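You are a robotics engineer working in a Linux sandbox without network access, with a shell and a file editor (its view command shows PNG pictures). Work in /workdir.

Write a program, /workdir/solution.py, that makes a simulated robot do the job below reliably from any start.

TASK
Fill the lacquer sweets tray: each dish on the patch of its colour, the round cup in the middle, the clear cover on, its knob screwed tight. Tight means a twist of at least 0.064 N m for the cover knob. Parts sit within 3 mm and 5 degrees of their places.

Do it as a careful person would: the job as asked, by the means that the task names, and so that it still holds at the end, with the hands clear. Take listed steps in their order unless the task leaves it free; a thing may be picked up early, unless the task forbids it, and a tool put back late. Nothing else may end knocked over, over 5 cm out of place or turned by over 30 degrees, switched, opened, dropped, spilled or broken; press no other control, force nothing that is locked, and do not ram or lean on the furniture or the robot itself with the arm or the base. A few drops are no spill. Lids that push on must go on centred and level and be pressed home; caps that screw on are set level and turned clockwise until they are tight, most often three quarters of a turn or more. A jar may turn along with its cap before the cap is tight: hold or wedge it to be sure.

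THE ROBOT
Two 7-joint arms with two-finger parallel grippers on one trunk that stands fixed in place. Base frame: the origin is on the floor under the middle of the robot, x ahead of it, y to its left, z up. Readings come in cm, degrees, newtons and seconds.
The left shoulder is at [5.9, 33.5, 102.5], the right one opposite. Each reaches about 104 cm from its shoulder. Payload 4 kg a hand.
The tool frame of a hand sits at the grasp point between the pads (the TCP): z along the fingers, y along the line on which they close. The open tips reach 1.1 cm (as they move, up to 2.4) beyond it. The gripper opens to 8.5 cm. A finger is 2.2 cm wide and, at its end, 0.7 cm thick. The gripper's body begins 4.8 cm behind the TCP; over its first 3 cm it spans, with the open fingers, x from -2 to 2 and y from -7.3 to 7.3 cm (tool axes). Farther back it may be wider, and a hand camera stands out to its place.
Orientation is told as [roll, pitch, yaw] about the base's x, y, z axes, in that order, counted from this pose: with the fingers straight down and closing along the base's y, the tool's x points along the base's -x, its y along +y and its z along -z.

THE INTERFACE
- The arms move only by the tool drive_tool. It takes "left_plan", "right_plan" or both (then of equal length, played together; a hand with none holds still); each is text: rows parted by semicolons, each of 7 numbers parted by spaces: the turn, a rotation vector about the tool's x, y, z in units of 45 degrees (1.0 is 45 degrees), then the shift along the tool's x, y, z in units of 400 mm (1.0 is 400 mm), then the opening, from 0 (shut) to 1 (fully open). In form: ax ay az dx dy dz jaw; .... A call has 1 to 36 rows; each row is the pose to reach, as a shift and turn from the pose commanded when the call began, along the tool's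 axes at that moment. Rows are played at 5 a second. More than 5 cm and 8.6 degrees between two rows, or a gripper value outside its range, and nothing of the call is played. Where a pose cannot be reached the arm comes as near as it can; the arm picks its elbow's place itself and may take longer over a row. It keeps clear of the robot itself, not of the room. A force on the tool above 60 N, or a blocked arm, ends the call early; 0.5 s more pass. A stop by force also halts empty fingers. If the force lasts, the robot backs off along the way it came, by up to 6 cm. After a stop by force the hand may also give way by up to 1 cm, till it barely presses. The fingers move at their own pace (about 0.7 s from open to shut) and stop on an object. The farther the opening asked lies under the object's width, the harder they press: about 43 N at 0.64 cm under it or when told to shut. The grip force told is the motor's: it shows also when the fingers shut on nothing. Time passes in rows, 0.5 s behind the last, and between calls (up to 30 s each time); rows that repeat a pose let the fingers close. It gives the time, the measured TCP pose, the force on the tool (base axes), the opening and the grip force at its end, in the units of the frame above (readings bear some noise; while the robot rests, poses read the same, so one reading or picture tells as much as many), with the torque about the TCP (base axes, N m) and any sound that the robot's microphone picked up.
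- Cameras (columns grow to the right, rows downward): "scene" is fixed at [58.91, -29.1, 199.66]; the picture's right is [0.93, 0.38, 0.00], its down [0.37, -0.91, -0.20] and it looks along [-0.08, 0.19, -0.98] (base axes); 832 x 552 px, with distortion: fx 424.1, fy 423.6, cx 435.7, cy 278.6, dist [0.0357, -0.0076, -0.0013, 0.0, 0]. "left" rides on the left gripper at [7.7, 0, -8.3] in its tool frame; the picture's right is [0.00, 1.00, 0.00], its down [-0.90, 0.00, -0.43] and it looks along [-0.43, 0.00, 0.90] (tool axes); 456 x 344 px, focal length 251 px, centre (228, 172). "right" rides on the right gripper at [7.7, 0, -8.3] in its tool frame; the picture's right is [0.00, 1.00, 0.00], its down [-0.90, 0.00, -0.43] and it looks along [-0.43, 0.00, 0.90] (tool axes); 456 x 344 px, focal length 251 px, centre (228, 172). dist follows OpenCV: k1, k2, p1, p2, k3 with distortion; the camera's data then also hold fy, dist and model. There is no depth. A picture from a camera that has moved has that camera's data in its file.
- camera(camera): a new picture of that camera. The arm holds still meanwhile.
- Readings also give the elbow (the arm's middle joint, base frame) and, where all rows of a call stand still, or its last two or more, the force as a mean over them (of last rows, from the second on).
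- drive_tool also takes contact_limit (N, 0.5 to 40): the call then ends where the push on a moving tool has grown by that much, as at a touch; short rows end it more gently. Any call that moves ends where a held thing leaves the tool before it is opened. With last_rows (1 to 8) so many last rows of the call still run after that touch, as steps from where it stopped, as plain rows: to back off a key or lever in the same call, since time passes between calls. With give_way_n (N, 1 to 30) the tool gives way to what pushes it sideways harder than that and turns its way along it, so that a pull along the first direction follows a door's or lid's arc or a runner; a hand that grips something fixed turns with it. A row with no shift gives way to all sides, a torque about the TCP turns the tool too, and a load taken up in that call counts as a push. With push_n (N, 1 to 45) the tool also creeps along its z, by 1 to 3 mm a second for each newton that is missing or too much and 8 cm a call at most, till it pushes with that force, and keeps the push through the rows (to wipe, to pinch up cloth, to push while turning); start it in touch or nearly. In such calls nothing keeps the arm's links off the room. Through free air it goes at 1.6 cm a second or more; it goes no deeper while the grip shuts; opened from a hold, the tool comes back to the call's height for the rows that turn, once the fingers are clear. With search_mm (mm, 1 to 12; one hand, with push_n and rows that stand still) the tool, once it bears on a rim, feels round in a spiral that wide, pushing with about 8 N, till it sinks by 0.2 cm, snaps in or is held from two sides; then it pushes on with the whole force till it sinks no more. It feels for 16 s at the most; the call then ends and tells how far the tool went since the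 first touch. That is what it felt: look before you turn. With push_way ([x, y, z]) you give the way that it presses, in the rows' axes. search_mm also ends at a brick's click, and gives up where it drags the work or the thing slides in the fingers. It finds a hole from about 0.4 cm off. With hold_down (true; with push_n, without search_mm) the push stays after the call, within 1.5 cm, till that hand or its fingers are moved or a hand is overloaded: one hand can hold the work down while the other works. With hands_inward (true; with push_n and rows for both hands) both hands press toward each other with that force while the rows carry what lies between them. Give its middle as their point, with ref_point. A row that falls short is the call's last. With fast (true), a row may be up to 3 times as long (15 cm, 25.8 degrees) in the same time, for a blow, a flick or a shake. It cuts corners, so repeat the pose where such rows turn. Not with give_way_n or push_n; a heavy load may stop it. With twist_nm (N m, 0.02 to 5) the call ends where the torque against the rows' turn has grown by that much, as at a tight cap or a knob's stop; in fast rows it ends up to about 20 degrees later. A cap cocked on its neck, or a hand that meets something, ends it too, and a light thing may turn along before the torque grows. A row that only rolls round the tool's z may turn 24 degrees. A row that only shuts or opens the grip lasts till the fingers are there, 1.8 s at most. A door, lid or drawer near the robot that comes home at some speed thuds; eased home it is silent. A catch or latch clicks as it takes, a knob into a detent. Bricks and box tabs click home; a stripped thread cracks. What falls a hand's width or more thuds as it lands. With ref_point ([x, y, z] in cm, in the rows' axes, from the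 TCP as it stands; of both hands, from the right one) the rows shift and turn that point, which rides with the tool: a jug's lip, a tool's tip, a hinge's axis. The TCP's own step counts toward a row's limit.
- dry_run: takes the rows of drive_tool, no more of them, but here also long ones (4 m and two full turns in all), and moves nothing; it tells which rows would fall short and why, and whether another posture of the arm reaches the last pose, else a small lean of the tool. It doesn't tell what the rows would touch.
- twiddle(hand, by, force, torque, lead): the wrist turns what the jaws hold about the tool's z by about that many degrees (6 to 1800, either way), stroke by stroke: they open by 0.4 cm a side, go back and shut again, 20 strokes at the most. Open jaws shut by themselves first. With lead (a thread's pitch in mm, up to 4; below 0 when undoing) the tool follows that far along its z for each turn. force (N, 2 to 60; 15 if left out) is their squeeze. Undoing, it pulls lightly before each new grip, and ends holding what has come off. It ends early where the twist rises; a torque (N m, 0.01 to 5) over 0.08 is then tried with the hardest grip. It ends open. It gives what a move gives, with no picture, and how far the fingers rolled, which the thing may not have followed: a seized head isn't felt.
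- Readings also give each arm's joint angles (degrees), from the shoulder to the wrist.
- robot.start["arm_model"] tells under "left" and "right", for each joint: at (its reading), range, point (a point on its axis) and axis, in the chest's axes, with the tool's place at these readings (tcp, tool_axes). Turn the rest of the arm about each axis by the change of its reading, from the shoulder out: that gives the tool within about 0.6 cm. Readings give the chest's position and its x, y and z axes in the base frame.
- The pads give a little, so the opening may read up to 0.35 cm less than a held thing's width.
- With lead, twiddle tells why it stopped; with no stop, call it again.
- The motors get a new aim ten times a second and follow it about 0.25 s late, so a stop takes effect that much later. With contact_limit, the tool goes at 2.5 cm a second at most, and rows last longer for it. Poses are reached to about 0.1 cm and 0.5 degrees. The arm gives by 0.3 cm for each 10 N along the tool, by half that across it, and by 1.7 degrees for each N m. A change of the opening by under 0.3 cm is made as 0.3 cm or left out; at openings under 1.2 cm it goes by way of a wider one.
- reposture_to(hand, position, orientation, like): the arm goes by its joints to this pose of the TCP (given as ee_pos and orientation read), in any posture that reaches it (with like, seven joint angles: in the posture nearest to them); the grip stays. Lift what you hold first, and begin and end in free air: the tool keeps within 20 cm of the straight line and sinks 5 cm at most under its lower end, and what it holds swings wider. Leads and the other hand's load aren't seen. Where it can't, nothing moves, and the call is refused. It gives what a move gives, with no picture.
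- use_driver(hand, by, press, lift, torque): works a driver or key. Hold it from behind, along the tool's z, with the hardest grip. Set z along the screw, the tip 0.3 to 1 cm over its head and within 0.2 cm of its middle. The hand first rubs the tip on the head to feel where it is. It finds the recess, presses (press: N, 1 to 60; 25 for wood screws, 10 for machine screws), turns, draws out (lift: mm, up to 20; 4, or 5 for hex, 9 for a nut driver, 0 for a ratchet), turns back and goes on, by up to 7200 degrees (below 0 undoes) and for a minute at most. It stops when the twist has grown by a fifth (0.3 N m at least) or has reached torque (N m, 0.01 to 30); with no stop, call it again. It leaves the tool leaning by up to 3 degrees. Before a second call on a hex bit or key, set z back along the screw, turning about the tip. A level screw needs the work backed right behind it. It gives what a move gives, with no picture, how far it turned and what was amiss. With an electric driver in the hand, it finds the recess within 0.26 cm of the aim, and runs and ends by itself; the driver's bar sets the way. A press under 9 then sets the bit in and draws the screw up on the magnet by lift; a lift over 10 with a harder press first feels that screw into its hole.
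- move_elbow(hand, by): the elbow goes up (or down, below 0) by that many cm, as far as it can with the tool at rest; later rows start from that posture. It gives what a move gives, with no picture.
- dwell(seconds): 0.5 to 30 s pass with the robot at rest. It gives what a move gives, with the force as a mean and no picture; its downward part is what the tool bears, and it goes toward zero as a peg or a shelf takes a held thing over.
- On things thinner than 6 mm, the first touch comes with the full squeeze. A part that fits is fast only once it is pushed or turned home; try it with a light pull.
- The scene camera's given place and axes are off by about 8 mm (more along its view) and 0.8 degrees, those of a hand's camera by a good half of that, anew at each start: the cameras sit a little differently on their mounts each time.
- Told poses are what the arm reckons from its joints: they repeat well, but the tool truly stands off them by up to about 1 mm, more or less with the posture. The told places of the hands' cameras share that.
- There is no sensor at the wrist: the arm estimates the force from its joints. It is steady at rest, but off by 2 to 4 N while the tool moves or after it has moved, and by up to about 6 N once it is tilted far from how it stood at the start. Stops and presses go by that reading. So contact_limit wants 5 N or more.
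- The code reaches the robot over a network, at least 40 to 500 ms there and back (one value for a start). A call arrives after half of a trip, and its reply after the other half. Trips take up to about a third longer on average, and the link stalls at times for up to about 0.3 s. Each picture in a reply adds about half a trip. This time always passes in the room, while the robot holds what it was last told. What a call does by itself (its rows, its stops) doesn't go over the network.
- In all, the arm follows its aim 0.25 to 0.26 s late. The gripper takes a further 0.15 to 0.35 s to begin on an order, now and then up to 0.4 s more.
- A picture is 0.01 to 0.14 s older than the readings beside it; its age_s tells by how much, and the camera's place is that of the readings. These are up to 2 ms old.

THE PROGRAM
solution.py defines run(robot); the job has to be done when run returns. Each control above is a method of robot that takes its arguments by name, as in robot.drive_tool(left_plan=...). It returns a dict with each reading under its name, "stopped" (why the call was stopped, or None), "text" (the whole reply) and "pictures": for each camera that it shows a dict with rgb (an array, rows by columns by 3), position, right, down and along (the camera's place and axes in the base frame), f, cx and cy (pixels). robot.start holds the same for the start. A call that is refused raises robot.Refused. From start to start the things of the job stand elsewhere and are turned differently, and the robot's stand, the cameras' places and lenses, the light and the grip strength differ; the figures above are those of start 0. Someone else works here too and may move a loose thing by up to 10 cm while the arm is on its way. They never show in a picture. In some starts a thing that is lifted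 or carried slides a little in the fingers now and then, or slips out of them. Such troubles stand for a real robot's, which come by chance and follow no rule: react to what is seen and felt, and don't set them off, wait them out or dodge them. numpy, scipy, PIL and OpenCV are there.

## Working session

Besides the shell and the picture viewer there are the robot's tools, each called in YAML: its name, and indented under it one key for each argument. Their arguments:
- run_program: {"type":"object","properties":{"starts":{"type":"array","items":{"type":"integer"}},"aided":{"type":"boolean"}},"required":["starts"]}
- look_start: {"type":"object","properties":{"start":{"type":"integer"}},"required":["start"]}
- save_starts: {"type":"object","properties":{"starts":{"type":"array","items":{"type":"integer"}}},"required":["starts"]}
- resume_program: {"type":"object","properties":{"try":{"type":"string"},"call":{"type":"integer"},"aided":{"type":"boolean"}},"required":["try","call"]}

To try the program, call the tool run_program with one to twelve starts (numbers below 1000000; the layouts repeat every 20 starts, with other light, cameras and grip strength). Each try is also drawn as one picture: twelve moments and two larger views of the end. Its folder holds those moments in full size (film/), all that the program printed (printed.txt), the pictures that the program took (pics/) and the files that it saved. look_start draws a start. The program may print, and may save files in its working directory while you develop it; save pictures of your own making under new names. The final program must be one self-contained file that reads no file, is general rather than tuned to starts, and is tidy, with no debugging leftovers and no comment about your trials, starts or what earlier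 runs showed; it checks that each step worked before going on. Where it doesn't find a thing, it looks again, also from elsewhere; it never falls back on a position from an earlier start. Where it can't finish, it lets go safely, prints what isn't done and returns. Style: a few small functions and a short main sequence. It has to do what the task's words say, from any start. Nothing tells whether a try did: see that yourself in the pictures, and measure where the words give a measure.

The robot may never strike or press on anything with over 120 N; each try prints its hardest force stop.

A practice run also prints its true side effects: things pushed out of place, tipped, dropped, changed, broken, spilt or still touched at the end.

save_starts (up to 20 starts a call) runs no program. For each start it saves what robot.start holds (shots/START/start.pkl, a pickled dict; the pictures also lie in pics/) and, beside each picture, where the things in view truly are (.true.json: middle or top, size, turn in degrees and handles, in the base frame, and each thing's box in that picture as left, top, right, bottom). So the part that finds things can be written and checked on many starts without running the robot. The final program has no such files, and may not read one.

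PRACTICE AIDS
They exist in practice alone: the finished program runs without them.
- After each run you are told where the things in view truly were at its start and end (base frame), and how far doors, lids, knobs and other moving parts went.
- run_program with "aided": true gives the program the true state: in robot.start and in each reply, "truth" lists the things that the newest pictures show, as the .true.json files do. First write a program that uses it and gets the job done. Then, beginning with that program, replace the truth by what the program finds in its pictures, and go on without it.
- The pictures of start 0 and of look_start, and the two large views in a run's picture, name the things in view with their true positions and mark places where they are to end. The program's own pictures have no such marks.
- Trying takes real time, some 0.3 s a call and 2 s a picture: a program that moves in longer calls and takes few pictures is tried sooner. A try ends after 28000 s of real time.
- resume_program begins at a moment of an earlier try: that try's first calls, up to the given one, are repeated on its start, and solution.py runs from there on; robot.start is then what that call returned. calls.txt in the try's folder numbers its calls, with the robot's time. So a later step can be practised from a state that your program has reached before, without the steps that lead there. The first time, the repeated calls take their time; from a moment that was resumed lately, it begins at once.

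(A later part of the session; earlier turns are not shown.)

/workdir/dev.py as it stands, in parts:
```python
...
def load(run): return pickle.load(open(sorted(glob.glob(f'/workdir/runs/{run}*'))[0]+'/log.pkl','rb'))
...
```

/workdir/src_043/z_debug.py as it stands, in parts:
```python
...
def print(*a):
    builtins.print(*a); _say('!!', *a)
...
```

run_program:
  starts: [55,56,57,58,59,61,64,66,68,71,73,80]

```text
start 55: the program ran to its end; ended at 681 s after 295 calls; force stops 0; side effects: none; picture: runs/043_start55/film.png
truly, at the start (base frame, cm): lacquer sweets tray middle [59.2, 3.6, 83.0], turned -91.0 degrees; red sweets dish middle [61.7, 20.0, 83.5], turned -79.0 degrees; yellow sweets dish middle [61.5, 44.4, 83.5], turned -11.0 degrees; green sweets dish middle [68.7, -13.5, 83.5], turned -133.0 degrees; pink sweets dish middle [51.1, 20.4, 83.5], turned -179.0 degrees; blue sweets dish middle [69.6, 30.9, 83.5], turned -95.0 degrees; purple sweets dish middle [49.7, -22.9, 83.5], turned -18.0 degrees; round sweets cup middle [57.9, -12.6, 84.2], turned -132.0 degrees; clear tray cover middle [54.6, -41.1, 85.0], turned -104.0 degrees; cover knob middle [58.3, -23.9, 83.5], turned 9.0 degrees; pestle middle [78.0, 15.0, 90.0], turned -90.0 degrees
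truly, at the end (base frame, cm): lacquer sweets tray middle [59.3, 3.6, 83.0], turned -91.0 degrees; red sweets dish middle [65.0, 3.5, 84.3], turned -91.0 degrees; yellow sweets dish middle [62.3, 8.4, 84.3], turned -31.0 degrees; green sweets dish middle [56.6, 8.6, 84.3], turned 29.0 degrees; pink sweets dish middle [53.7, 3.7, 84.3], turned 89.0 degrees; blue sweets dish middle [56.3, -1.3, 84.3], turned 149.0 degrees; purple sweets dish middle [62.1, -1.4, 84.3], turned -151.0 degrees; round sweets cup middle [59.4, 3.6, 85.0], turned -120.0 degrees; clear tray cover middle [59.5, 3.6, 85.8], turned -102.0 degrees; cover knob middle [59.5, 3.6, 89.6], turned 51.0 degrees; lime middle [78.0, -47.0, 84.0], turned -80.0 degrees; tea cup middle [78.0, 45.0, 84.1], turned -86.0 degrees
truly, parts that move: citrus press ram slides from 0 (shut) to 70 (open) mm: 0 at the start, 0 to 0 on the way, 0 at the end
Done: the tray is filled and covered, and the knob bore a twist of 0.27 N m.

start 56: the program ran to its end; ended at 662 s after 303 calls; force stops 0; side effects: none; picture: runs/043_start56/film.png
truly, at the start (base frame, cm): lacquer sweets tray middle [48.9, 2.2, 83.0], turned -91.0 degrees; red sweets dish middle [57.8, 21.8, 83.5], turned 23.0 degrees; yellow sweets dish middle [42.9, 32.8, 83.5], turned -54.0 degrees; green sweets dish middle [49.9, -14.8, 83.5], turned 91.0 degrees; pink sweets dish middle [43.4, 21.0, 83.5], turned 96.0 degrees; blue sweets dish middle [54.6, 43.5, 83.5], turned -68.0 degrees; purple sweets dish middle [40.8, -15.2, 83.5], turned 113.0 degrees; round sweets cup middle [59.2, -20.0, 84.2], turned -124.0 degrees; clear tray cover middle [51.7, -38.6, 85.0], turned -11.0 degrees; cover knob middle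 [48.7, -22.8, 83.5], turned 176.0 degrees; perilla bunch middle [72.3, -23.5, 83.6], turned -90.0 degrees; mint bunch middle [72.3, -17.0, 83.6], turned -90.0 degrees; sponge middle [70.0, -38.0, 83.6]; pestle middle [68.0, 15.0, 90.0], turned -90.0 degrees; lime middle [68.0, -47.0, 84.0], turned -80.0 degrees; stone mortar middle [73.0, 3.0, 86.3], turned -90.0 degrees
truly, at the end (base frame, cm): lacquer sweets tray middle [49.0, 2.1, 83.0], turned -91.0 degrees; red sweets dish middle [54.7, 2.1, 84.3], turned -90.0 degrees; yellow sweets dish middle [51.9, 7.0, 84.3], turned -31.0 degrees; green sweets dish middle [46.2, 7.1, 84.3], turned 29.0 degrees; pink sweets dish middle [43.4, 2.2, 84.3], turned 90.0 degrees; blue sweets dish middle [46.1, -2.8, 84.3], turned 150.0 degrees; purple sweets dish middle [51.8, -2.8, 84.3], turned -150.0 degrees; round sweets cup middle [49.0, 2.1, 85.0], turned -105.0 degrees; clear tray cover middle [49.1, 2.1, 85.8], turned 24.0 degrees; cover knob middle [49.1, 2.1, 89.6], turned -120.0 degrees; lime middle [68.0, -47.0, 84.0], turned -80.0 degrees; tea cup middle [68.0, 45.0, 84.1], turned -86.0 degrees; tea cup middle [68.0, 52.0, 84.1], turned -98.0 degrees; juice glass middle [70.0, 37.0, 86.0], turned -82.0 degrees; sponge middle [70.0, -38.0, 83.6]; measuring cup middle [70.0, 62.0, 85.9], turned -101.0 degrees
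Done: the tray is filled and covered, and the knob bore a twist of 0.28 N m.

start 57: the program ran to its end; ended at 715 s after 303 calls; force stops 0; side effects: none; picture: runs/043_start57/film.png
truly, at the start (base frame, cm): lacquer sweets tray middle [41.6, 7.7, 83.0], turned -80.0 degrees; red sweets dish middle [52.9, 28.6, 83.5], turned -100.0 degrees; yellow sweets dish middle [37.9, 42.2, 83.5], turned -6.0 degrees; green sweets dish middle [41.1, -17.2, 83.5], turned -132.0 degrees; pink sweets dish middle [38.7, 27.8, 83.5], turned 86.0 degrees; blue sweets dish middle [52.7, 38.1, 83.5], turned -6.0 degrees; purple sweets dish middle [52.0, -9.9, 83.5], turned 107.0 degrees; round sweets cup middle [52.4, -20.5, 84.2], turned -120.0 degrees; clear tray cover middle [45.8, -38.7, 85.0], turned -91.0 degrees; cover knob middle [39.9, -7.8, 83.5], turned 35.0 degrees; pestle middle [63.0, 20.0, 90.0], turned -90.0 degrees; mint bunch middle [67.2, -12.0, 83.6], turned -90.0 degrees; perilla bunch middle [67.2, -18.5, 83.6], turned -90.0 degrees; sponge middle [65.0, -33.0, 83.6]; stone mortar middle [68.0, 8.0, 86.3], turned -90.0 degrees; juice glass middle [65.0, 42.0, 86.0], turned -82.0 degrees
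truly, at the end (base frame, cm): lacquer sweets tray middle [41.6, 7.8, 83.0], turned -80.0 degrees; red sweets dish middle [47.2, 8.8, 84.3], turned -80.0 degrees; yellow sweets dish middle [43.6, 13.1, 84.3], turned -20.0 degrees; green sweets dish middle [38.0, 12.2, 84.3], turned 40.0 degrees; pink sweets dish middle [35.9, 6.9, 84.3], turned 100.0 degrees; blue sweets dish middle [39.7, 2.4, 84.3], turned 160.0 degrees; purple sweets dish middle [45.2, 3.6, 84.3], turned -140.0 degrees; round sweets cup middle [41.6, 7.7, 85.0], turned -91.0 degrees; clear tray cover middle [41.7, 7.8, 85.8], turned -77.0 degrees; cover knob middle [41.7, 7.8, 89.6], turned 92.0 degrees; lime middle [63.0, -42.0, 84.0], turned -80.0 degrees; juice glass middle [65.0, 42.0, 86.0], turned -82.0 degrees; tea cup middle [63.0, 50.0, 84.1], turned -86.0 degrees; tea cup middle [63.0, 57.0, 84.1], turned -98.0 degrees; sponge middle [65.0, -33.0, 83.6]; pestle middle [63.0, 20.0, 90.0], turned -90.0 degrees
Done: the tray is filled and covered, and the knob bore a twist of 0.43 N m.

start 58: the program ran to its end; ended at 789 s after 342 calls; force stops 0; side effects: none; picture: runs/043_start58/film.png
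truly, at the start (base frame, cm): lacquer sweets tray middle [60.7, 1.5, 83.0], turned -85.0 degrees; red sweets dish middle [64.8, 22.7, 83.5], turned 51.0 degrees; yellow sweets dish middle [51.5, 38.4, 83.5], turned 119.0 degrees; green sweets dish middle [67.4, -15.0, 83.5], turned -153.0 degrees; pink sweets dish middle [53.2, 25.5, 83.5], turned -179.0 degrees; blue sweets dish middle [64.7, 45.9, 83.5], turned -166.0 degrees; purple sweets dish middle [55.2, -15.9, 83.5], turned 176.0 degrees; round sweets cup middle [54.3, -24.2, 84.2], turned 10.0 degrees; clear tray cover middle [59.7, -42.6, 85.0], turned 74.0 degrees; cover knob middle [48.0, -15.6, 83.5], turned 11.0 degrees; pestle middle [78.0, 15.0, 90.0], turned -90.0 degrees
truly, at the end (base frame, cm): lacquer sweets tray middle [60.8, 1.4, 83.0], turned -85.0 degrees; red sweets dish middle [66.5, 1.9, 84.3], turned -85.0 degrees; yellow sweets dish middle [63.1, 6.4, 84.3], turned -24.0 degrees; green sweets dish middle [57.5, 6.1, 84.3], turned 35.0 degrees; pink sweets dish middle [55.2, 0.9, 84.3], turned 95.0 degrees; blue sweets dish middle [58.5, -3.8, 84.3], turned 155.0 degrees; purple sweets dish middle [64.0, -3.3, 84.3], turned -145.0 degrees; round sweets cup middle [60.9, 1.4, 85.0], turned 23.0 degrees; clear tray cover middle [60.9, 1.4, 85.8], turned 116.0 degrees; cover knob middle [60.9, 1.4, 89.6], turned 20.0 degrees
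Trouble: the purple dish slipped out of the fingers
Trouble: the purple dish slipped out of the fingers
Trouble: the yellow dish slipped out of the fingers
Trouble: the yellow dish slipped out of the fingers
Done: the tray is filled and covered, and the knob bore a twist of 0.19 N m.

start 59: the program ran to its end; ended at 816 s after 339 calls; force stops 0; side effects: none; picture: runs/043_start59/film.png
truly, at the start (base frame, cm): lacquer sweets tray middle [52.5, 13.5, 83.0], turned -87.0 degrees; red sweets dish middle [62.6, 30.8, 83.5], turned 9.0 degrees; yellow sweets dish middle [49.3, 40.1, 83.5], turned 62.0 degrees; green sweets dish middle [58.0, -4.3, 83.5], turned -99.0 degrees; pink sweets dish middle [48.7, 30.0, 83.5], turned 6.0 degrees; blue sweets dish middle [59.2, 54.2, 83.5], turned 161.0 degrees; purple sweets dish middle [47.9, -5.7, 83.5], turned 87.0 degrees; round sweets cup middle [58.8, -14.1, 84.2], turned -80.0 degrees; clear tray cover middle [55.3, -31.6, 85.0], turned 11.0 degrees; cover knob middle [44.5, -15.2, 83.5], turned -10.0 degrees; pestle middle [73.0, 25.0, 90.0], turned -90.0 degrees; juice glass middle [75.0, 47.0, 86.0], turned -82.0 degrees; stone mortar middle [78.0, 13.0, 86.3], turned -90.0 degrees; mint bunch middle [77.2, -7.0, 83.6], turned -90.0 degrees; perilla bunch middle [77.2, -13.5, 83.6], turned -90.0 degrees; sponge middle [75.0, -28.0, 83.6]
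truly, at the end (base frame, cm): lacquer sweets tray middle [52.4, 13.4, 83.0], turned -87.0 degrees; red sweets dish middle [58.0, 13.7, 84.3], turned -88.0 degrees; yellow sweets dish middle [55.1, 18.5, 84.3], turned -27.0 degrees; green sweets dish middle [49.4, 18.3, 84.3], turned 32.0 degrees; pink sweets dish middle [46.7, 13.2, 84.3], turned 92.0 degrees; blue sweets dish middle [49.8, 8.4, 84.3], turned 152.0 degrees; purple sweets dish middle [55.5, 8.6, 84.3], turned -147.0 degrees; round sweets cup middle [52.5, 13.4, 85.0], turned -55.0 degrees; clear tray cover middle [52.6, 13.4, 85.8], turned -179.0 degrees; cover knob middle [52.6, 13.4, 89.6], turned 72.0 degrees; lime middle [73.0, -37.0, 84.0], turned -80.0 degrees; juice glass middle [75.0, 47.0, 86.0], turned -82.0 degrees; tea cup middle [73.0, 55.0, 84.1], turned -86.0 degrees; pestle middle [73.0, 25.0, 90.0], turned -90.0 degrees
truly, parts that move: citrus press ram slides from 0 (shut) to 70 (open) mm: 0 at the start, 0 to 0 on the way, 0 at the end
Trouble: the knob slipped out of the fingers
Done: the tray is filled and covered, and the knob bore a twist of 0.39 N m.

start 61: the program ran to its end; ended at 678 s after 300 calls; force stops 0; side effects: none; picture: runs/043_start61/film.png
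truly, at the start (base frame, cm): lacquer sweets tray middle [46.0, 6.7, 83.0], turned -89.0 degrees; red sweets dish middle [48.4, 25.6, 83.5], turned -85.0 degrees; yellow sweets dish middle [40.8, 39.7, 83.5], turned 34.0 degrees; green sweets dish middle [50.5, -9.5, 83.5], turned -73.0 degrees; pink sweets dish middle [37.8, 24.5, 83.5], turned 91.0 degrees; blue sweets dish middle [60.7, 32.0, 83.5], turned 0.0 degrees; purple sweets dish middle [39.4, -12.5, 83.5], turned -105.0 degrees; round sweets cup middle [51.6, -20.2, 84.2], turned 159.0 degrees; clear tray cover middle [44.3, -36.8, 85.0], turned 10.0 degrees; cover knob middle [37.8, -20.8, 83.5], turned -152.0 degrees; pestle middle [63.0, 20.0, 90.0], turned -90.0 degrees; stone mortar middle [68.0, 8.0, 86.3], turned -90.0 degrees; mint bunch middle [67.2, -12.0, 83.6], turned -90.0 degrees; perilla bunch middle [67.2, -18.5, 83.6], turned -90.0 degrees; juice glass middle [65.0, 42.0, 86.0], turned -82.0 degrees; sponge middle [65.0, -33.0, 83.6]
truly, at the end (base frame, cm): lacquer sweets tray middle [46.2, 6.7, 83.0], turned -89.0 degrees; red sweets dish middle [51.9, 6.8, 84.3], turned -89.0 degrees; yellow sweets dish middle [48.9, 11.7, 84.3], turned -29.0 degrees; green sweets dish middle [43.3, 11.6, 84.3], turned 32.0 degrees; pink sweets dish middle [40.5, 6.6, 84.3], turned 92.0 degrees; blue sweets dish middle [43.5, 1.7, 84.3], turned 151.0 degrees; purple sweets dish middle [49.1, 1.8, 84.3], turned -149.0 degrees; round sweets cup middle [46.2, 6.7, 85.0], turned -176.0 degrees; clear tray cover middle [46.3, 6.7, 85.8], turned 38.0 degrees; cover knob middle [46.3, 6.7, 89.6], turned -153.0 degrees; lime middle [63.0, -42.0, 84.0], turned -80.0 degrees; juice glass middle [65.0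, 42.0, 86.0], turned -82.0 degrees; tea cup middle [63.0, 50.0, 84.1], turned -86.0 degrees; tea cup middle [63.0, 57.0, 84.1], turned -98.0 degrees; sponge middle [65.0, -33.0, 83.6]; pestle middle [63.0, 20.0, 90.0], turned -90.0 degrees
truly, parts that move: citrus press ram slides from 0 (shut) to 70 (open) mm: 0 at the start, 0 to 0 on the way, 0 at the end
Done: the tray is filled and covered, and the knob bore a twist of 0.36 N m.

start 64: the program ran to its end; ended at 814 s after 346 calls; force stops 0; side effects: none; picture: runs/043_start64/film.png
truly, at the start (base frame, cm): lacquer sweets tray middle [60.7, 12.6, 83.0], turned -89.0 degrees; red sweets dish middle [68.0, 28.5, 83.5], turned -2.0 degrees; yellow sweets dish middle [54.4, 44.2, 83.5], turned 65.0 degrees; green sweets dish middle [69.2, -3.5, 83.5], turned 180.0 degrees; pink sweets dish middle [55.5, 29.5, 83.5], turned 33.0 degrees; blue sweets dish middle [68.8, 41.5, 83.5], turned 131.0 degrees; purple sweets dish middle [54.0, -5.1, 83.5], turned -111.0 degrees; round sweets cup middle [66.9, -12.0, 84.2], turned 136.0 degrees; clear tray cover middle [57.6, -35.0, 85.0], turned 131.0 degrees; cover knob middle [58.2, -14.7, 83.5], turned -75.0 degrees; pestle middle [78.0, 25.0, 90.0], turned -90.0 degrees; stone mortar middle [83.0, 13.0, 86.3], turned -90.0 degrees; juice glass middle [80.0, 47.0, 86.0], turned -82.0 degrees
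truly, at the end (base frame, cm): lacquer sweets tray middle [60.6, 12.6, 83.0], turned -88.0 degrees; red sweets dish middle [66.2, 12.8, 84.3], turned -88.0 degrees; yellow sweets dish middle [63.4, 17.6, 84.3], turned -28.0 degrees; green sweets dish middle [57.6, 17.4, 84.3], turned 31.0 degrees; pink sweets dish middle [55.0, 12.5, 84.3], turned 92.0 degrees; blue sweets dish middle [58.0, 7.5, 84.3], turned 152.0 degrees; purple sweets dish middle [63.7, 7.8, 84.3], turned -148.0 degrees; round sweets cup middle [60.6, 12.6, 85.0], turned 164.0 degrees; clear tray cover middle [60.8, 12.6, 85.8], turned 168.0 degrees; cover knob middle [60.8, 12.6, 89.6], turned -64.0 degrees
Done: the tray is filled and covered, and the knob bore a twist of 0.22 N m.

start 66: the program ran to its end; ended at 920 s after 391 calls; force stops 0; side effects: none; picture: runs/043_start66/film.png
truly, at the start (base frame, cm): lacquer sweets tray middle [62.9, 13.1, 83.0], turned 88.0 degrees; red sweets dish middle [66.6, 32.5, 83.5], turned -22.0 degrees; yellow sweets dish middle [51.7, 41.1, 83.5], turned -50.0 degrees; green sweets dish middle [68.6, -3.2, 83.5], turned 5.0 degrees; pink sweets dish middle [52.5, 30.3, 83.5], turned 168.0 degrees; blue sweets dish middle [63.6, 45.4, 83.5], turned 71.0 degrees; purple sweets dish middle [51.7, -4.9, 83.5], turned 45.0 degrees; round sweets cup middle [65.5, -15.5, 84.2], turned -90.0 degrees; clear tray cover middle [58.4, -32.3, 85.0], turned -23.0 degrees; cover knob middle [60.5, -8.8, 83.5], turned 68.0 degrees; pestle middle [78.0, 25.0, 90.0], turned -90.0 degrees; juice glass middle [80.0, 47.0, 86.0], turned -82.0 degrees
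truly, at the end (base frame, cm): lacquer sweets tray middle [63.1, 13.0, 83.0], turned 88.0 degrees; red sweets dish middle [57.4, 13.2, 84.3], turned 88.0 degrees; yellow sweets dish middle [60.0, 8.2, 84.3], turned 148.0 degrees; green sweets dish middle [65.7, 8.0, 84.3], turned -152.0 degrees; pink sweets dish middle [68.8, 12.8, 84.3], turned -92.0 degrees; blue sweets dish middle [66.1, 17.9, 84.3], turned -32.0 degrees; purple sweets dish middle [60.4, 18.1, 84.3], turned 28.0 degrees; round sweets cup middle [63.1, 13.0, 85.0], turned -58.0 degrees; clear tray cover middle [63.2, 13.0, 85.8], turned 24.0 degrees; cover knob middle [63.2, 13.0, 89.6], turned 91.0 degrees
truly, parts that move: citrus press ram slides from 0 (shut) to 70 (open) mm: 0 at the start, 0 to 0 on the way, 0 at the end
Trouble: the pink dish slipped out of the fingers
Trouble: the cup slipped out of the fingers
Done: the tray is filled and covered, and the knob bore a twist of 0.38 N m.

start 68: the program ran to its end; ended at 702 s after 302 calls; force stops 0; side effects: none; picture: runs/043_start68/film.png
truly, at the start (base frame, cm): lacquer sweets tray middle [44.0, 2.2, 83.0], turned -86.0 degrees; red sweets dish middle [53.9, 21.2, 83.5], turned 135.0 degrees; yellow sweets dish middle [38.0, 43.0, 83.5], turned 108.0 degrees; green sweets dish middle [54.1, -14.8, 83.5], turned -18.0 degrees; pink sweets dish middle [37.6, 19.5, 83.5], turned 49.0 degrees; blue sweets dish middle [52.4, 38.2, 83.5], turned 140.0 degrees; purple sweets dish middle [41.2, -17.4, 83.5], turned 21.0 degrees; round sweets cup middle [52.0, -25.6, 84.2], turned 54.0 degrees; clear tray cover middle [45.9, -42.6, 85.0], turned 82.0 degrees; cover knob middle [41.0, -25.2, 83.5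], turned -100.0 degrees; pestle middle [63.0, 15.0, 90.0], turned -90.0 degrees; juice glass middle [65.0, 37.0, 86.0], turned -82.0 degrees; mint bunch middle [67.2, -17.0, 83.6], turned -90.0 degrees; perilla bunch middle [67.2, -23.5, 83.6], turned -90.0 degrees; stone mortar middle [68.0, 3.0, 86.3], turned -90.0 degrees; tea cup middle [63.0, 45.0, 84.1], turned -86.0 degrees
truly, at the end (base frame, cm): lacquer sweets tray middle [44.1, 2.3, 83.0], turned -87.0 degrees; red sweets dish middle [49.8, 2.6, 84.3], turned -87.0 degrees; yellow sweets dish middle [46.7, 7.3, 84.3], turned -27.0 degrees; green sweets dish middle [41.1, 7.0, 84.3], turned 34.0 degrees; pink sweets dish middle [38.5, 1.9, 84.3], turned 93.0 degrees; blue sweets dish middle [41.6, -2.7, 84.3], turned 153.0 degrees; purple sweets dish middle [47.2, -2.5, 84.3], turned -147.0 degrees; round sweets cup middle [44.1, 2.2, 85.0], turned 87.0 degrees; clear tray cover middle [44.3, 2.3, 85.8], turned 121.0 degrees; cover knob middle [44.3, 2.3, 89.6], turned -83.0 degrees; lime middle [63.0, -47.0, 84.0], turned -80.0 degrees; tea cup middle [63.0, 45.0, 84.1], turned -86.0 degrees; tea cup middle [63.0, 52.0, 84.1], turned -98.0 degrees; juice glass middle [65.0, 37.0, 86.0], turned -82.0 degrees; sponge middle [65.0, -38.0, 83.6]; measuring cup middle [65.0, 62.0, 85.9], turned -101.0 degrees
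Done: the tray is filled and covered, and the knob bore a twist of 0.36 N m.

start 71: the program ran to its end; ended at 615 s after 309 calls; force stops 0; side effects: none; picture: runs/043_start71/film.png
truly, at the start (base frame, cm): lacquer sweets tray middle [57.4, -1.5, 83.0], turned -94.0 degrees; red sweets dish middle [58.3, 15.3, 83.5], turned -100.0 degrees; yellow sweets dish middle [47.5, 30.9, 83.5], turned -138.0 degrees; green sweets dish middle [58.4, -19.3, 83.5], turned -18.0 degrees; pink sweets dish middle [46.0, 13.9, 83.5], turned -10.0 degrees; blue sweets dish middle [68.7, 21.7, 83.5], turned -54.0 degrees; purple sweets dish middle [45.9, -19.2, 83.5], turned -98.0 degrees; round sweets cup middle [63.2, -30.4, 84.2], turned -91.0 degrees; clear tray cover middle [54.9, -49.0, 85.0], turned -37.0 degrees; cover knob middle [55.0, -29.7, 83.5], turned -147.0 degrees; pestle middle [73.0, 10.0, 90.0], turned -90.0 degrees
truly, at the end (base frame, cm): lacquer sweets tray middle [57.5, -1.4, 83.0], turned -94.0 degrees; red sweets dish middle [63.3, -1.8, 84.3], turned -94.0 degrees; yellow sweets dish middle [60.8, 3.4, 84.3], turned -34.0 degrees; green sweets dish middle [55.1, 3.8, 84.3], turned 26.0 degrees; pink sweets dish middle [51.9, -1.0, 84.3], turned 86.0 degrees; blue sweets dish middle [54.4, -6.1, 84.3], turned 146.0 degrees; purple sweets dish middle [60.1, -6.4, 84.3], turned -154.0 degrees; round sweets cup middle [57.6, -1.4, 85.0], turned -62.0 degrees; clear tray cover middle [57.6, -1.2, 85.8], turned 7.0 degrees; cover knob middle [57.6, -1.2, 89.6], turned -100.0 degrees; tea cup middle [73.0, 47.0, 84.1], turned -98.0 degrees; tea cup middle [73.0, 40.0, 84.1], turned -86.0 degrees; lime middle [73.0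, -52.0, 84.0], turned -80.0 degrees; sponge middle [75.0, -43.0, 83.6]; juice glass middle [75.0, 32.0, 86.0], turned -82.0 degrees; measuring cup middle [75.0, 57.0, 85.9], turned -101.0 degrees
truly, parts that move: citrus press ram slides from 0 (shut) to 70 (open) mm: 0 at the start, 0 to 0 on the way, 0 at the end
Done: the tray is filled and covered, and the knob bore a twist of 0.30 N m.

start 73: the program ran to its end; ended at 683 s after 322 calls; force stops 0; side effects: none; picture: runs/043_start73/film.png
truly, at the start (base frame, cm): lacquer sweets tray middle [58.6, 3.1, 83.0], turned -91.0 degrees; red sweets dish middle [68.3, 25.8, 83.5], turned 102.0 degrees; yellow sweets dish middle [52.9, 45.4, 83.5], turned -58.0 degrees; green sweets dish middle [64.5, -13.7, 83.5], turned 23.0 degrees; pink sweets dish middle [57.4, 23.2, 83.5], turned -65.0 degrees; blue sweets dish middle [68.3, 43.8, 83.5], turned 22.0 degrees; purple sweets dish middle [52.4, -12.5, 83.5], turned 166.0 degrees; round sweets cup middle [57.8, -25.9, 84.2], turned 111.0 degrees; clear tray cover middle [57.7, -42.2, 85.0], turned -90.0 degrees; cover knob middle [50.4, -22.8, 83.5], turned 157.0 degrees
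truly, at the end (base frame, cm): lacquer sweets tray middle [58.8, 2.7, 83.0], turned -92.0 degrees; red sweets dish middle [64.5, 2.5, 84.3], turned -92.0 degrees; yellow sweets dish middle [61.9, 7.5, 84.3], turned -32.0 degrees; green sweets dish middle [56.2, 7.7, 84.3], turned 28.0 degrees; pink sweets dish middle [53.1, 2.9, 84.3], turned 88.0 degrees; blue sweets dish middle [55.8, -2.1, 84.3], turned 148.0 degrees; purple sweets dish middle [61.5, -2.3, 84.3], turned -152.0 degrees; round sweets cup middle [58.8, 2.8, 85.0], turned 140.0 degrees; clear tray cover middle [58.9, 2.7, 85.8], turned -66.0 degrees; cover knob middle [58.9, 2.7, 89.6], turned -143.0 degrees; tea cup middle [78.0, 45.0, 84.1], turned -86.0 degrees
truly, parts that move: citrus press ram slides from 0 (shut) to 70 (open) mm: 0 at the start, 0 to 0 on the way, 0 at the end
Trouble: the blue dish slipped out of the fingers
Trouble: the yellow dish slipped out of the fingers
Done: the tray is filled and covered, and the knob bore a twist of 0.40 N m.

start 80: the program ran to its end; ended at 671 s after 309 calls; force stops 0; side effects: none; picture: runs/043_start80/film.png
truly, at the start (base frame, cm): lacquer sweets tray middle [61.5, 3.2, 83.0], turned -88.0 degrees; red sweets dish middle [67.2, 20.3, 83.5], turned -109.0 degrees; yellow sweets dish middle [55.3, 46.1, 83.5], turned 177.0 degrees; green sweets dish middle [67.9, -12.9, 83.5], turned -97.0 degrees; pink sweets dish middle [55.6, 20.3, 83.5], turned 97.0 degrees; blue sweets dish middle [68.3, 33.2, 83.5], turned -60.0 degrees; purple sweets dish middle [49.2, -13.5, 83.5], turned 92.0 degrees; round sweets cup middle [60.6, -25.5, 84.2], turned 24.0 degrees; clear tray cover middle [56.8, -44.5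, 85.0], turned -140.0 degrees; cover knob middle [56.3, -16.1, 83.5], turned -126.0 degrees; pestle middle [78.0, 15.0, 90.0], turned -90.0 degrees
truly, at the end (base frame, cm): lacquer sweets tray middle [61.5, 3.2, 83.0], turned -88.0 degrees; red sweets dish middle [67.3, 3.4, 84.3], turned -88.0 degrees; yellow sweets dish middle [64.2, 8.2, 84.3], turned -28.0 degrees; green sweets dish middle [58.6, 8.1, 84.3], turned 32.0 degrees; pink sweets dish middle [55.8, 3.0, 84.3], turned 92.0 degrees; blue sweets dish middle [58.9, -1.8, 84.3], turned 152.0 degrees; purple sweets dish middle [64.5, -1.6, 84.3], turned -148.0 degrees; round sweets cup middle [61.6, 3.2, 85.0], turned 49.0 degrees; clear tray cover middle [61.6, 3.1, 85.8], turned -109.0 degrees; cover knob middle [61.6, 3.1, 89.6], turned -132.0 degrees; lime middle [78.0, -47.0, 84.0], turned -80.0 degrees
truly, parts that move: citrus press ram slides from 0 (shut) to 70 (open) mm: 0 at the start, 0 to 0 on the way, 0 at the end
Done: the tray is filled and covered, and the knob bore a twist of 0.37 N m.
```

```bash
cd /workdir && ls runs/043_start55 | head -20; ls runs/043_start55/film | head -30; cat runs/043_start55/printed.txt | head; grep -rl "truly" runs/043_start55 | head
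```

```text
calls.txt
debug.txt
film
film.png
log.pkl
pics
printed.txt
solution.py
00_0s.png
01_26s.png
02_51s.png
03_103s.png
04_134s.png
05_168s.png
06_217s.png
07_270s.png
08_344s.png
09_450s.png
10_570s.png
11_681s.png
Done: the tray is filled and covered, and the knob bore a twist of 0.27 N m.
runs/043_start55/solution.py
```

```bash
cd /workdir && for s in 58 59 64 66 73; do echo "=== $s"; grep -n "^> \(bring\|find\|turn_over\|set_aside\|start_knob\|screw\|close\|tighten\)\|!!\|review False" runs/043_start$s/debug.txt | cut -c1-100 | tr '\n' ';' | sed 's/  */ /g'; echo; done
```

```text
=== 58
115:> bring purple dish;128:!! Trouble: the purple dish slipped out of the fingers;131:> find purple dish;139:> bring purple dish;153:!! Trouble: the purple dish slipped out of the fingers;156:> find purple dish;163:> bring purple dish;202:> bring green dish;241:> bring red dish;284:> bring pink dish;322:> bring yellow dish;334:!! Trouble: the yellow dish slipped out of the fingers;337:> find yellow dish;345:> bring yellow dish;359:!! Trouble: the yellow dish slipped out of the fingers;362:> find yellow dish;369:> bring yellow dish;410:> bring blue dish;448:> bring cup;499:> start_knob knob;530:> screw cover;562:> close cover;576:> bring cover;615:> tighten cover;629:> screw cover ;698:!! Done: the tray is filled and covered, and the knob bore a twist of 0.19 N m.;
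=== 59
116:> bring purple dish;154:> bring green dish;192:> bring pink dish;230:> bring red dish;270:> bring yellow dish;307:> bring blue dish;345:> bring cup;395:> start_knob knob;407:!! Trouble: the knob slipped out of the fingers;410:> find knob;417:> start_knob knob;430:> turn_over right;490:> screw cover;522:> close cover;538:> bring cover;577:> tighten cover;591:> screw cover ;666:!! Done: the tray is filled and covered, and the knob bore a twist of 0.39 N m.;
=== 64
115:> bring purple dish;152:> bring green dish;164:> set_aside right left;219:> bring red dish;256:> bring pink dish;293:> bring blue dish;331:> bring yellow dish;369:> bring cup;381:> set_aside right left;448:> start_knob knob;480:> screw cover;512:> close cover;528:> bring cover;538:> set_aside right left;589:> tighten cover;603:> screw cover ;676:!! Done: the tray is filled and covered, and the knob bore a twist of 0.22 N m.;
=== 66
116:> bring purple dish;153:> bring green dish;165:> set_aside right left;227:> bring pink dish;239:!! Trouble: the pink dish slipped out of the fingers;241:> find pink dish;249:> bring pink dish;292:> bring red dish;330:> bring yellow dish;369:> bring blue dish;409:> bring cup;421:> set_aside right left;451:!! Trouble: the cup slipped out of the fingers;454:> find cup;462:> bring cup;514:> start_knob knob;548:> screw cover;582:> close cover;598:> bring cover;608:> set_aside right left;659:> tighten cover;673:> screw cover ;755:!! Done: the tray is filled and covered, and the knob bore a twist of 0.38 N m.;
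=== 73
115:> bring green dish;153:> bring purple dish;189:> bring pink dish;230:> bring red dish;267:> bring blue dish;280:!! Trouble: the blue dish slipped out of the fingers;283:> find blue dish;290:> bring blue dish;333:> bring yellow dish;345:!! Trouble: the yellow dish slipped out of the fingers;348:> find yellow dish;355:> bring yellow dish;395:> bring cup;404:> find cup;454:> start_knob knob;485:> screw cover;517:> close cover;531:> bring cover;570:> tighten cover;584:> screw cover ;653:!! Done: the tray is filled and covered, and the knob bore a twist of 0.40 N m.;
```

```bash
cd /workdir && cat > chk.py <<'E'
# each line: start, then x y yaw of tray, red, yellow, green, pink, blue, purple, then x y of cup, cover
import sys, numpy as np
for line in sys.stdin:
    v=[float(x) for x in line.split()]
    if not v: continue
    s,t,d,c=v[0],v[1:4],np.reshape(v[4:22],(6,3)),np.reshape(v[22:26],(2,2))
    a=np.radians(t[2]+90+60*np.arange(6)); want=np.c_[t[0]+5.73*np.cos(a),t[1]+5.73*np.sin(a)]
    print(int(s),'dish mm',np.round(10*np.linalg.norm(d[:,:2]-want,axis=1),1).max(),'deg',np.abs((d[:,2]-t[2]-60*np.arange(6)+180)%360-180).max(),'cup, cover mm',np.round(10*np.linalg.norm(c-t[:2],axis=1),1))
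E
python chk.py <<'E'
54 45.0 8.2 -91 50.6 8.2 -91 47.9 13.1 -31 42.2 13.2 29 39.3 8.3 89 42.1 3.4 149 47.7 3.4 -151 45.0 8.2 45.1 8.2
9 48.4 -2.1 -85 54.1 -1.7 -85 50.8 3.0 -25 45.1 2.5 35 42.8 -2.7 95 46.0 -7.4 155 51.7 -6.8 -145 48.5 -2.2 48.5 -2.0
19 52.5 13.4 -88 58.2 13.7 -88 55.2 18.5 -28 49.5 18.2 33 46.9 13.2 92 50.0 8.3 152 55.6 8.6 -148 52.6 13.4 52.7 13.4
49 48.4 -2.3 -85 54.1 -1.7 -85 50.7 2.9 -25 45.1 2.4 35 42.7 -2.8 95 46.0 -7.5 155 51.7 -6.9 -145 48.4 -2.2 48.4 -2.1
55 59.3 3.6 -91 65.0 3.5 -91 62.3 8.4 -31 56.6 8.6 29 53.7 3.7 89 56.3 -1.3 149 62.1 -1.4 -151 59.4 3.6 59.5 3.6
56 49.0 2.1 -91 54.7 2.1 -90 51.9 7.0 -31 46.2 7.1 29 43.4 2.2 90 46.1 -2.8 150 51.8 -2.8 -150 49.0 2.1 49.1 2.1
57 41.6 7.8 -80 47.2 8.8 -80 43.6 13.1 -20 38.0 12.2 40 35.9 6.9 100 39.7 2.4 160 45.2 3.6 -140 41.6 7.7 41.7 7.8
58 60.8 1.4 -85 66.5 1.9 -85 63.1 6.4 -24 57.5 6.1 35 55.2 0.9 95 58.5 -3.8 155 64.0 -3.3 -145 60.9 1.4 60.9 1.4
59 52.4 13.4 -87 58.0 13.7 -88 55.1 18.5 -27 49.4 18.3 32 46.7 13.2 92 49.8 8.4 152 55.5 8.6 -147 52.5 13.4 52.6 13.4
61 46.2 6.7 -89 51.9 6.8 -89 48.9 11.7 -29 43.3 11.6 32 40.5 6.6 92 43.5 1.7 151 49.1 1.8 -149 46.2 6.7 46.3 6.7
64 60.6 12.6 -88 66.2 12.8 -88 63.4 17.6 -28 57.6 17.4 31 55.0 12.5 92 58.0 7.5 152 63.7 7.8 -148 60.6 12.6 60.8 12.6
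66 63.1 13.0 88 57.4 13.2 88 60.0 8.2 148 65.7 8.0 -152 68.8 12.8 -92 66.1 17.9 -32 60.4 18.1 28 63.1 13.0 63.2 13.0
68 44.1 2.3 -87 49.8 2.6 -87 46.7 7.3 -27 41.1 7.0 34 38.5 1.9 93 41.6 -2.7 153 47.2 -2.5 -147 44.1 2.2 44.3 2.3
71 57.5 -1.4 -94 63.3 -1.8 -94 60.8 3.4 -34 55.1 3.8 26 51.9 -1.0 86 54.4 -6.1 146 60.1 -6.4 -154 57.6 -1.4 57.6 -1.2
73 58.8 2.7 -92 64.5 2.5 -92 61.9 7.5 -32 56.2 7.7 28 53.1 2.9 88 55.8 -2.1 148 61.5 -2.3 -152 58.8 2.8 58.9 2.7
80 61.5 3.2 -88 67.3 3.4 -88 64.2 8.2 -28 58.6 8.1 32 55.8 3.0 92 58.9 -1.8 152 64.5 -1.6 -148 61.6 3.2 61.6 3.1
E
for s in 55 58 64; do echo == $s; grep "< stroke\|> tighten" runs/043_start$s/debug.txt | tr '\n' ' '; echo; done; for d in runs/039* runs/043*; do echo -n "$d: "; grep "< stroke\|> tighten" $d/debug.txt | awk '{ if ($1=="<") printf "%.2f ", $3; else printf "| " }'; echo; done
```

```text
54 dish mm 2.3 deg 0.0 cup, cover mm [0. 1.]
9 dish mm 1.5 deg 0.0 cup, cover mm [1.4 1.4]
19 dish mm 1.9 deg 1.0 cup, cover mm [1. 2.]
49 dish mm 1.2 deg 0.0 cup, cover mm [1. 2.]
55 dish mm 1.3 deg 0.0 cup, cover mm [1. 2.]
56 dish mm 1.3 deg 1.0 cup, cover mm [0. 1.]
57 dish mm 2.1 deg 0.0 cup, cover mm [1. 1.]
58 dish mm 2.3 deg 1.0 cup, cover mm [1. 1.]
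59 dish mm 1.5 deg 1.0 cup, cover mm [1. 2.]
61 dish mm 0.8 deg 1.0 cup, cover mm [0. 1.]
64 dish mm 1.6 deg 1.0 cup, cover mm [0. 2.]
66 dish mm 1.1 deg 0.0 cup, cover mm [0. 1.]
68 dish mm 1.6 deg 1.0 cup, cover mm [1. 2.]
71 dish mm 1.7 deg 0.0 cup, cover mm [1.  2.2]
73 dish mm 1.1 deg 0.0 cup, cover mm [1. 1.]
80 dish mm 1.4 deg 0.0 cup, cover mm [1.  1.4]
== 55
   < stroke 0.030000000000000006    < stroke 0.02    < stroke 0.03 > tighten  cover    < stroke 0.03    < stroke 0.010000000000000002    < stroke -0.020000000000000004    < stroke 0.27    < stroke 0.35 
== 58
   < stroke 0.010000000000000002    < stroke 0.01999999999999999    < stroke 0.020000000000000004 > tighten  cover    < stroke 0.010000000000000009    < stroke -0.020000000000000004    < stroke 0.01    < stroke 0.28    < stroke 0.19000000000000003 
== 64
   < stroke 0.019999999999999997    < stroke -0.03    < stroke 0.03 > tighten  cover    < stroke 0.010000000000000009    < stroke 0.020000000000000018    < stroke 0.009999999999999981    < stroke 0.009999999999999981    < stroke 0.22000000000000003    < stroke 0.33 
runs/039_start19: 0.01 0.00 0.03 | 0.00 0.05 0.01 -0.01 0.39 0.37 
runs/039_start49: 0.01 0.02 0.02 | 0.02 0.01 0.02 0.39 0.45 
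runs/039_start54: 0.00 0.05 0.09 | 0.01 -0.04 -0.02 0.38 0.52 
runs/039_start9: 0.01 0.01 0.03 | -0.01 0.03 0.00 0.01 0.00 0.16 0.42 
runs/043_start55: 0.03 0.02 0.03 | 0.03 0.01 -0.02 0.27 0.35 
runs/043_start56: 0.00 0.01 0.02 | 0.02 0.00 0.04 0.01 0.38 0.28 
runs/043_start57: -0.01 0.01 0.00 | -0.04 0.00 0.02 0.02 0.46 0.43 
runs/043_start58: 0.01 0.02 0.02 | 0.01 -0.02 0.01 0.28 0.19 
runs/043_start59: 0.01 -0.02 0.04 | 0.02 0.02 0.02 -0.03 0.39 0.39 
runs/043_start61: 0.00 -0.03 0.01 | 0.06 0.00 0.04 0.03 0.50 0.36 
runs/043_start64: 0.02 -0.03 0.03 | 0.01 0.02 0.01 0.01 0.22 0.33 
runs/043_start66: -0.02 -0.04 0.02 | 0.00 0.00 0.02 0.32 0.04 0.38 0.38 
runs/043_start68: 0.00 0.00 0.02 | -0.01 0.01 0.01 0.02 0.36 0.50 
runs/043_start71: 0.01 0.03 0.00 | 0.01 0.00 0.02 0.01 0.01 0.00 0.42 0.30 
runs/043_start73: 0.01 0.01 0.00 | 0.01 0.01 0.01 0.40 0.58 
runs/043_start80: 0.00 0.00 0.01 | 0.01 0.04 0.03 0.10 0.37 0.37 
```

```bash
cd /workdir && grep -h -o "\['[^]]*\]$" runs/039*/debug.txt runs/043*/debug.txt | cut -c1-160 | sed 's/[0-9.]\+/N/g' | sort | uniq -c | sort -rn | head -20; grep -n "stroke\|Tz" runs/043_start66/debug.txt | tail -48 | cut -c1-230
```

```text
696:  352 t821.6 l n13 (62.96,12.92,90.58 y-52.1 t0.4) w328 j [47, 61, 73, 64, -57, 89, -116] jaw 3.95 0.0 F[1.0, 0.2, -2.1] Tz 0.13   
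697:  353 t822.7 l n1 (62.97,12.94,91.34 y-52.1 t0.1) w328 j [46, 60, 73, 63, -56, 90, -116] jaw 3.95 0.1 F[0.8, -1.1, -1.6] Tz 0.03   
698:  354 t824.5 l n1 (63.03,12.99,91.37 y-62.0 t0.3) w318 j [46, 60, 71, 62, -54, 90, -107] jaw 3.95 0.0 F[0.1, 0.7, -1.1] Tz 0.09   
699:  355 t826.7 l n1 (63.02,12.99,91.35 y-62.0 t0.2) w318 j [46, 60, 71, 62, -54, 90, -107] jaw 2.87 20.3 F[0.1, 0.8, -1.0] Tz 0.1   
700:  356 t837.1 l n29 (62.93,12.93,91.14 y-1.8 t0.0) w18 j [18, 46, -2, 61, 2, 73, 161] jaw 2.87 20.1 F[-4.4, 0.0, 9.0] Tz 0.24 {'push_n': 10, 'twist_nm': 0.25}  
701:  357 t839.4 l n1 (62.92,12.93,91.14 y-1.8 t0.0) w18 j [18, 46, -3, 61, 2, 72, 161] jaw 3.95 0.0 F[-0.1, -1.0, -0.6] Tz 0.22   
702:   < stroke 0.01999999999999999
703:> stroke left cover 
704:  358 t845.2 l n13 (63.01,13.04,90.37 y-51.8 t0.4) w328 j [46, 61, 72, 63, -56, 90, -116] jaw 3.95 0.1 F[0.5, 0.1, -0.2] Tz 0.16   
705:  359 t846.3 l n1 (62.99,12.92,91.20 y-52.0 t0.3) w328 j [46, 60, 72, 63, -56, 90, -116] jaw 3.95 0.0 F[-0.1, -0.4, -0.9] Tz 0.17   
706:  360 t847.5 l n1 (62.95,12.94,91.15 y-61.9 t0.2) w318 j [46, 60, 70, 63, -54, 89, -107] jaw 3.95 0.1 F[-1.1, -0.3, -1.8] Tz 0.19   
707:  361 t849.4 l n1 (62.96,12.93,91.18 y-61.8 t0.2) w318 j [46, 60, 71, 63, -54, 89, -107] jaw 2.87 20.9 F[-0.5, -0.6, -1.7] Tz 0.17   
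708:  362 t858.2 l n29 (62.94,12.86,90.96 y46.8 t0.4) w67 j [24, 46, 10, 62, -7, 72, 118] jaw 2.9 20.6 F[-0.1, 0.7, -0.7] Tz 0.18 {'push_n': 10, 'twist_nm': 0.25} stopped in row 26 (left hand): the torque grew by the amount asked;
709:  363 t860.7 l n8 (63.04,12.94,90.88 y39.3 t0.8) w59 j [23, 46, 7, 63, -6, 71, 125] jaw 2.97 20.9 F[-1.0, 0.5, 9.3] Tz 0.39 {'push_n': 10}  
710:  364 t862.5 l n1 (63.03,12.95,90.88 y39.3 t0.8) w59 j [23, 46, 7, 63, -6, 71, 125] jaw 3.99 0.1 F[0.6, -0.5, 0.0] Tz 0.07   
711:   < stroke 0.32
712:> stroke left cover 
713:  365 t867.9 l n12 (63.02,12.90,90.27 y-41.5 t0.5) w338 j [47, 62, 75, 64, -58, 90, -126] jaw 3.99 0.1 F[1.1, 0.4, -0.7] Tz 0.11   
714:  366 t868.9 l n1 (63.07,12.95,90.77 y-41.1 t0.4) w339 j [47, 62, 75, 63, -58, 91, -126] jaw 3.99 0.0 F[0.6, 0.7, -0.2] Tz 0.03   
715:  367 t869.9 l n1 (63.08,12.90,90.77 y-51.6 t0.4) w328 j [46, 61, 73, 63, -57, 90, -116] jaw 3.99 0.1 F[0.2, 0.1, 0.7] Tz 0.14   
716:  368 t871.4 l n1 (63.09,12.90,90.81 y-51.5 t0.4) w328 j [46, 61, 73, 63, -57, 90, -116] jaw 2.97 17.2 F[0.0, -0.1, 0.5] Tz 0.13   
717:  369 t873.2 l n5 (63.08,12.83,90.68 y-55.6 t0.3) w324 j [46, 60, 72, 63, -56, 89, -113] jaw 2.97 17.1 F[0.5, -0.2, -1.3] Tz 0.13 {'push_n': 10, 'twist_nm': 0.25} stopped in row 5 (left hand): the torque grew by the amount ask
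718:  370 t876.2 l n8 (63.11,12.79,90.54 y-63.7 t0.2) w316 j [46, 60, 70, 63, -54, 88, -105] jaw 2.9 20.8 F[-1.3, -2.3, 10.4] Tz 0.18 {'push_n': 10}  
719:  371 t878.1 l n1 (63.12,12.81,90.55 y-63.7 t0.2) w316 j [46, 60, 70, 63, -54, 88, -105] jaw 3.99 0.1 F[-0.3, -1.6, 0.2] Tz 0.14   
720:   < stroke 0.03999999999999998
721:> stroke left cover 
722:  372 t879.2 l n1 (63.18,12.85,90.07 y-53.7 t0.4) w326 j [46, 60, 71, 64, -56, 88, -115] jaw 3.99 0.2 F[1.1, -0.9, 2.2] Tz 0.22   
723:  373 t880.2 l n1 (63.12,12.91,90.39 y-53.6 t0.2) w326 j [46, 60, 71, 63, -55, 88, -115] jaw 3.99 0.1 F[1.0, 0.6, -1.6] Tz 0.09   
724:  374 t881.3 l n1 (63.11,12.86,90.31 y-63.8 t0.4) w316 j [46, 60, 69, 62, -53, 88, -106] jaw 3.99 0.1 F[-0.5, -0.3, -0.7] Tz 0.14   
725:  375 t883.4 l n1 (63.11,12.86,90.33 y-63.7 t0.4) w316 j [46, 60, 69, 62, -53, 88, -106] jaw 2.9 20.6 F[-0.2, 0.2, -0.5] Tz 0.13   
726:  376 t885.3 l n29 (63.14,12.80,90.21 y-70.8 t0.2) w309 j [45, 59, 67, 63, -52, 86, -100] jaw 2.87 20.0 F[-0.8, 1.7, -0.8] Tz 0.19 {'push_n': 10, 'twist_nm': 0.25} stopped in row 5 (left hand): the torque grew by the amount as
727:  377 t887.7 l n8 (63.20,12.84,90.17 y-77.9 t0.0) w302 j [45, 58, 65, 63, -51, 86, -93] jaw 2.9 20.4 F[-2.0, -0.8, 10.0] Tz 0.48 {'push_n': 10}  
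728:  378 t889.5 l n1 (63.18,12.84,90.17 y-77.9 t0.0) w302 j [45, 58, 65, 63, -51, 85, -93] jaw 3.95 0.0 F[-0.7, -1.9, 0.0] Tz 0.1   
729:   < stroke 0.38
730:> stroke left cover 
731:  379 t891.0 l n2 (63.18,12.86,90.04 y-39.0 t0.2) w341 j [46, 61, 72, 63, -56, 88, -129] jaw 4.03 1.1 F[-0.7, 0.1, 7.1] Tz -0.03   
732:  380 t892.1 l n1 (63.20,12.85,90.04 y-38.9 t0.0) w341 j [46, 61, 72, 63, -56, 89, -129] jaw 3.99 1.1 F[-2.6, 0.3, 5.0] Tz 0.03   
733:  381 t893.1 l n1 (63.37,12.71,90.05 y-48.8 t0.1) w331 j [46, 61, 72, 63, -56, 88, -120] jaw 3.99 0.2 F[1.4, 1.1, 4.9] Tz 0.14   
734:  382 t895.7 l n1 (63.34,12.74,90.19 y-49.1 t0.3) w331 j [46, 61, 71, 63, -56, 88, -119] jaw 2.9 20.2 F[-0.4, 0.2, 5.7] Tz 0.06   
735:  383 t897.4 l n5 (63.34,12.75,90.19 y-50.2 t0.1) w330 j [46, 61, 71, 63, -55, 88, -119] jaw 2.9 20.5 F[0.0, -0.2, -0.5] Tz 0.18 {'push_n': 10, 'twist_nm': 0.25} stopped in row 5 (left hand): the torque grew by the amount aske
736:  384 t899.9 l n8 (63.38,12.67,90.18 y-57.7 t0.5) w322 j [46, 60, 69, 63, -54, 87, -112] jaw 2.97 20.8 F[-0.8, -0.3, 10.4] Tz 0.46 {'push_n': 10}  
737:  385 t901.7 l n1 (63.36,12.66,90.17 y-57.7 t0.5) w322 j [46, 60, 69, 63, -54, 87, -112] jaw 3.99 0.0 F[0.0, -0.7, -0.4] Tz 0.08   
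738:   < stroke 0.38
739:  386 t903.4 l n3 (63.36,12.77,94.49 y-58.2 t0.1) w322 j [44, 57, 69, 58, -52, 92, -114] jaw 3.99 0.0 F[-0.9, 0.6, -0.1] Tz 0.02   
742:  387 t905.2 l n5 (62.82,13.06,99.00 y-58.2 t0.0) w321 j [44, 54, 71, 54, -51, 97, -115] jaw 3.99 0.1 F[-0.2, 1.0, -0.2] Tz 0.09   
757:  389 t910.6 l n20 (40.16,44.01,107.95 y-44.1 t0.1) w299 j [47, 23, 93, 95, -23, 87, -89] jaw 3.99 0.1 F[-0.5, 0.5, -0.4] Tz 0.15   
758:  390 t915.4 l n20 (40.02,44.00,107.97 y166.7 t0.1) w150 j [29, 8, 55, 95, -7, 81, 40] jaw 3.99 0.2 F[-0.1, 0.1, -0.7] Tz 0.11   
759:  391 t920.0 l n19 (40.03,44.03,107.96 y32.1 t0.2) w15 j [15, 7, 38, 94, -4, 80, 172] jaw 3.99 0.0 F[-0.8, -0.6, -1.2] Tz 0.17   
```

```bash
cd /workdir && ls shots | head -30; f=$(ls shots/0/pics/*scene*.true.json | head -1); python - "$f" <<'E'
import json,sys
d=json.load(open(sys.argv[1]))
items = d if isinstance(d,list) else d.get('things',d)
for t in items:
    if any(k in str(t) for k in ('cover','red sweets','tray','cup')): print(t)
E
ls runs | head -30; head -60 ex2.py
```

```text
0
1
10
11
12
13
14
15
16
17
18
19
2
3
4
5
6
7
8
9
{'name': 'lacquer sweets tray', 'centre': [61.5, 3.2, 83.0], 'size': [19.4, 19.4, 2.0], 'yaw': -88.0, 'tilt': 0, 'foot_top_z': [82.0, 84.0], 'box': [455, 229, 524, 296]}
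{'name': 'red sweets dish', 'centre': [67.2, 20.3, 83.5], 'size': [8.1, 5.8, 3.0], 'yaw': -109.0, 'tilt': 0, 'foot_top_z': [82.0, 85.0], 'box': [518, 204, 545, 231]}
{'name': 'round sweets cup', 'centre': [60.6, -25.5, 84.2], 'size': [5.8, 5.8, 4.4], 'yaw': 24.0, 'tilt': 0, 'foot_top_z': [82.0, 86.4], 'box': [437, 344, 459, 366]}
{'name': 'clear tray cover', 'centre': [56.8, -44.5, 85.0], 'size': [18.9, 18.9, 6.0], 'yaw': -140.0, 'tilt': 0, 'foot_top_z': [82.0, 88.0], 'box': [369, 380, 442, 458]}
{'name': 'cover knob', 'centre': [56.3, -16.1, 83.5], 'size': [3.0, 3.0, 3.1], 'yaw': -126.0, 'tilt': 0, 'foot_top_z': [82.0, 85.1], 'box': [441, 311, 452, 323]}
002_start1
003_start5
004_start5
005_start5
006_start5
007_start5
008_start5
009_start5
010_start1
010_start4
011_start1
011_start4
012_start1
013_start1
014_start21
014_start24
015_start24
016_start24
017_start24
018_start24
019_start26
019_start28
019_start31
019_start40
019_start42
019_start43
020_start40
021_start40
022_start40
023_start40
def short(r):
    print('   >>', ' | '.join(l.replace('right_','') for l in r['text'].split('\n') if not l.startswith(('left','chest','right_elbow','truth','right_joint','right joints'))))
def run(robot):
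    R = Arm(robot, 'right')
    kx,ky=52.9,-25.47; cx,cy=55.5,-42.88
    R.go([kx,ky,92],[0,0,0],jaw=.55); r=R.look()
    kx,ky,_=[t for t in r['truth'] if t['name']=='cover knob'][0]['centre']; ky-=.07; O=[0,0,-108]
    R.go([kx,ky,92],O,jaw=.55); r=R.look()
    R.go([kx,ky,85.5],O,step=1.5,hold=2); R.go([kx,ky,85.5],O,hold=1); R.look()
    short(R.go([kx,ky,85.5],O,jaw=0,hold=3)); R.look()
    R.go([kx,ky,93.5],O,step=2); R.look(); O=[0,0,0]
    R.go([cx,cy,93.5],O,step=2,hold=2); R.look()
    R.go([cx,cy,92],O,step=2,hold=2); R.look()
    short(R.go([cx,cy,90],O,step=.1,contact_limit=5)); R.look()
    R.r=robot.drive_tool(right_plan=';'.join(['0 0 0 0 0 0 0']*10),push_n=8); short(R.r); R.look()
    for k in range(8):
        R.r=robot.drive_tool(right_plan=';'.join(f'0 0 {(i+1)*10/45:.4f} 0 0 0 0' for i in range(4)),push_n=8); short(R.r)
        if R.r['stopped']: break
    R.look()
    for k in range(3):
        R.r=robot.twiddle(hand='right',by=720,force=15,torque=0.075,lead=0.8); short(R.r); R.look()
    pickle.dump(R.log, open('log.pkl','wb'))
```

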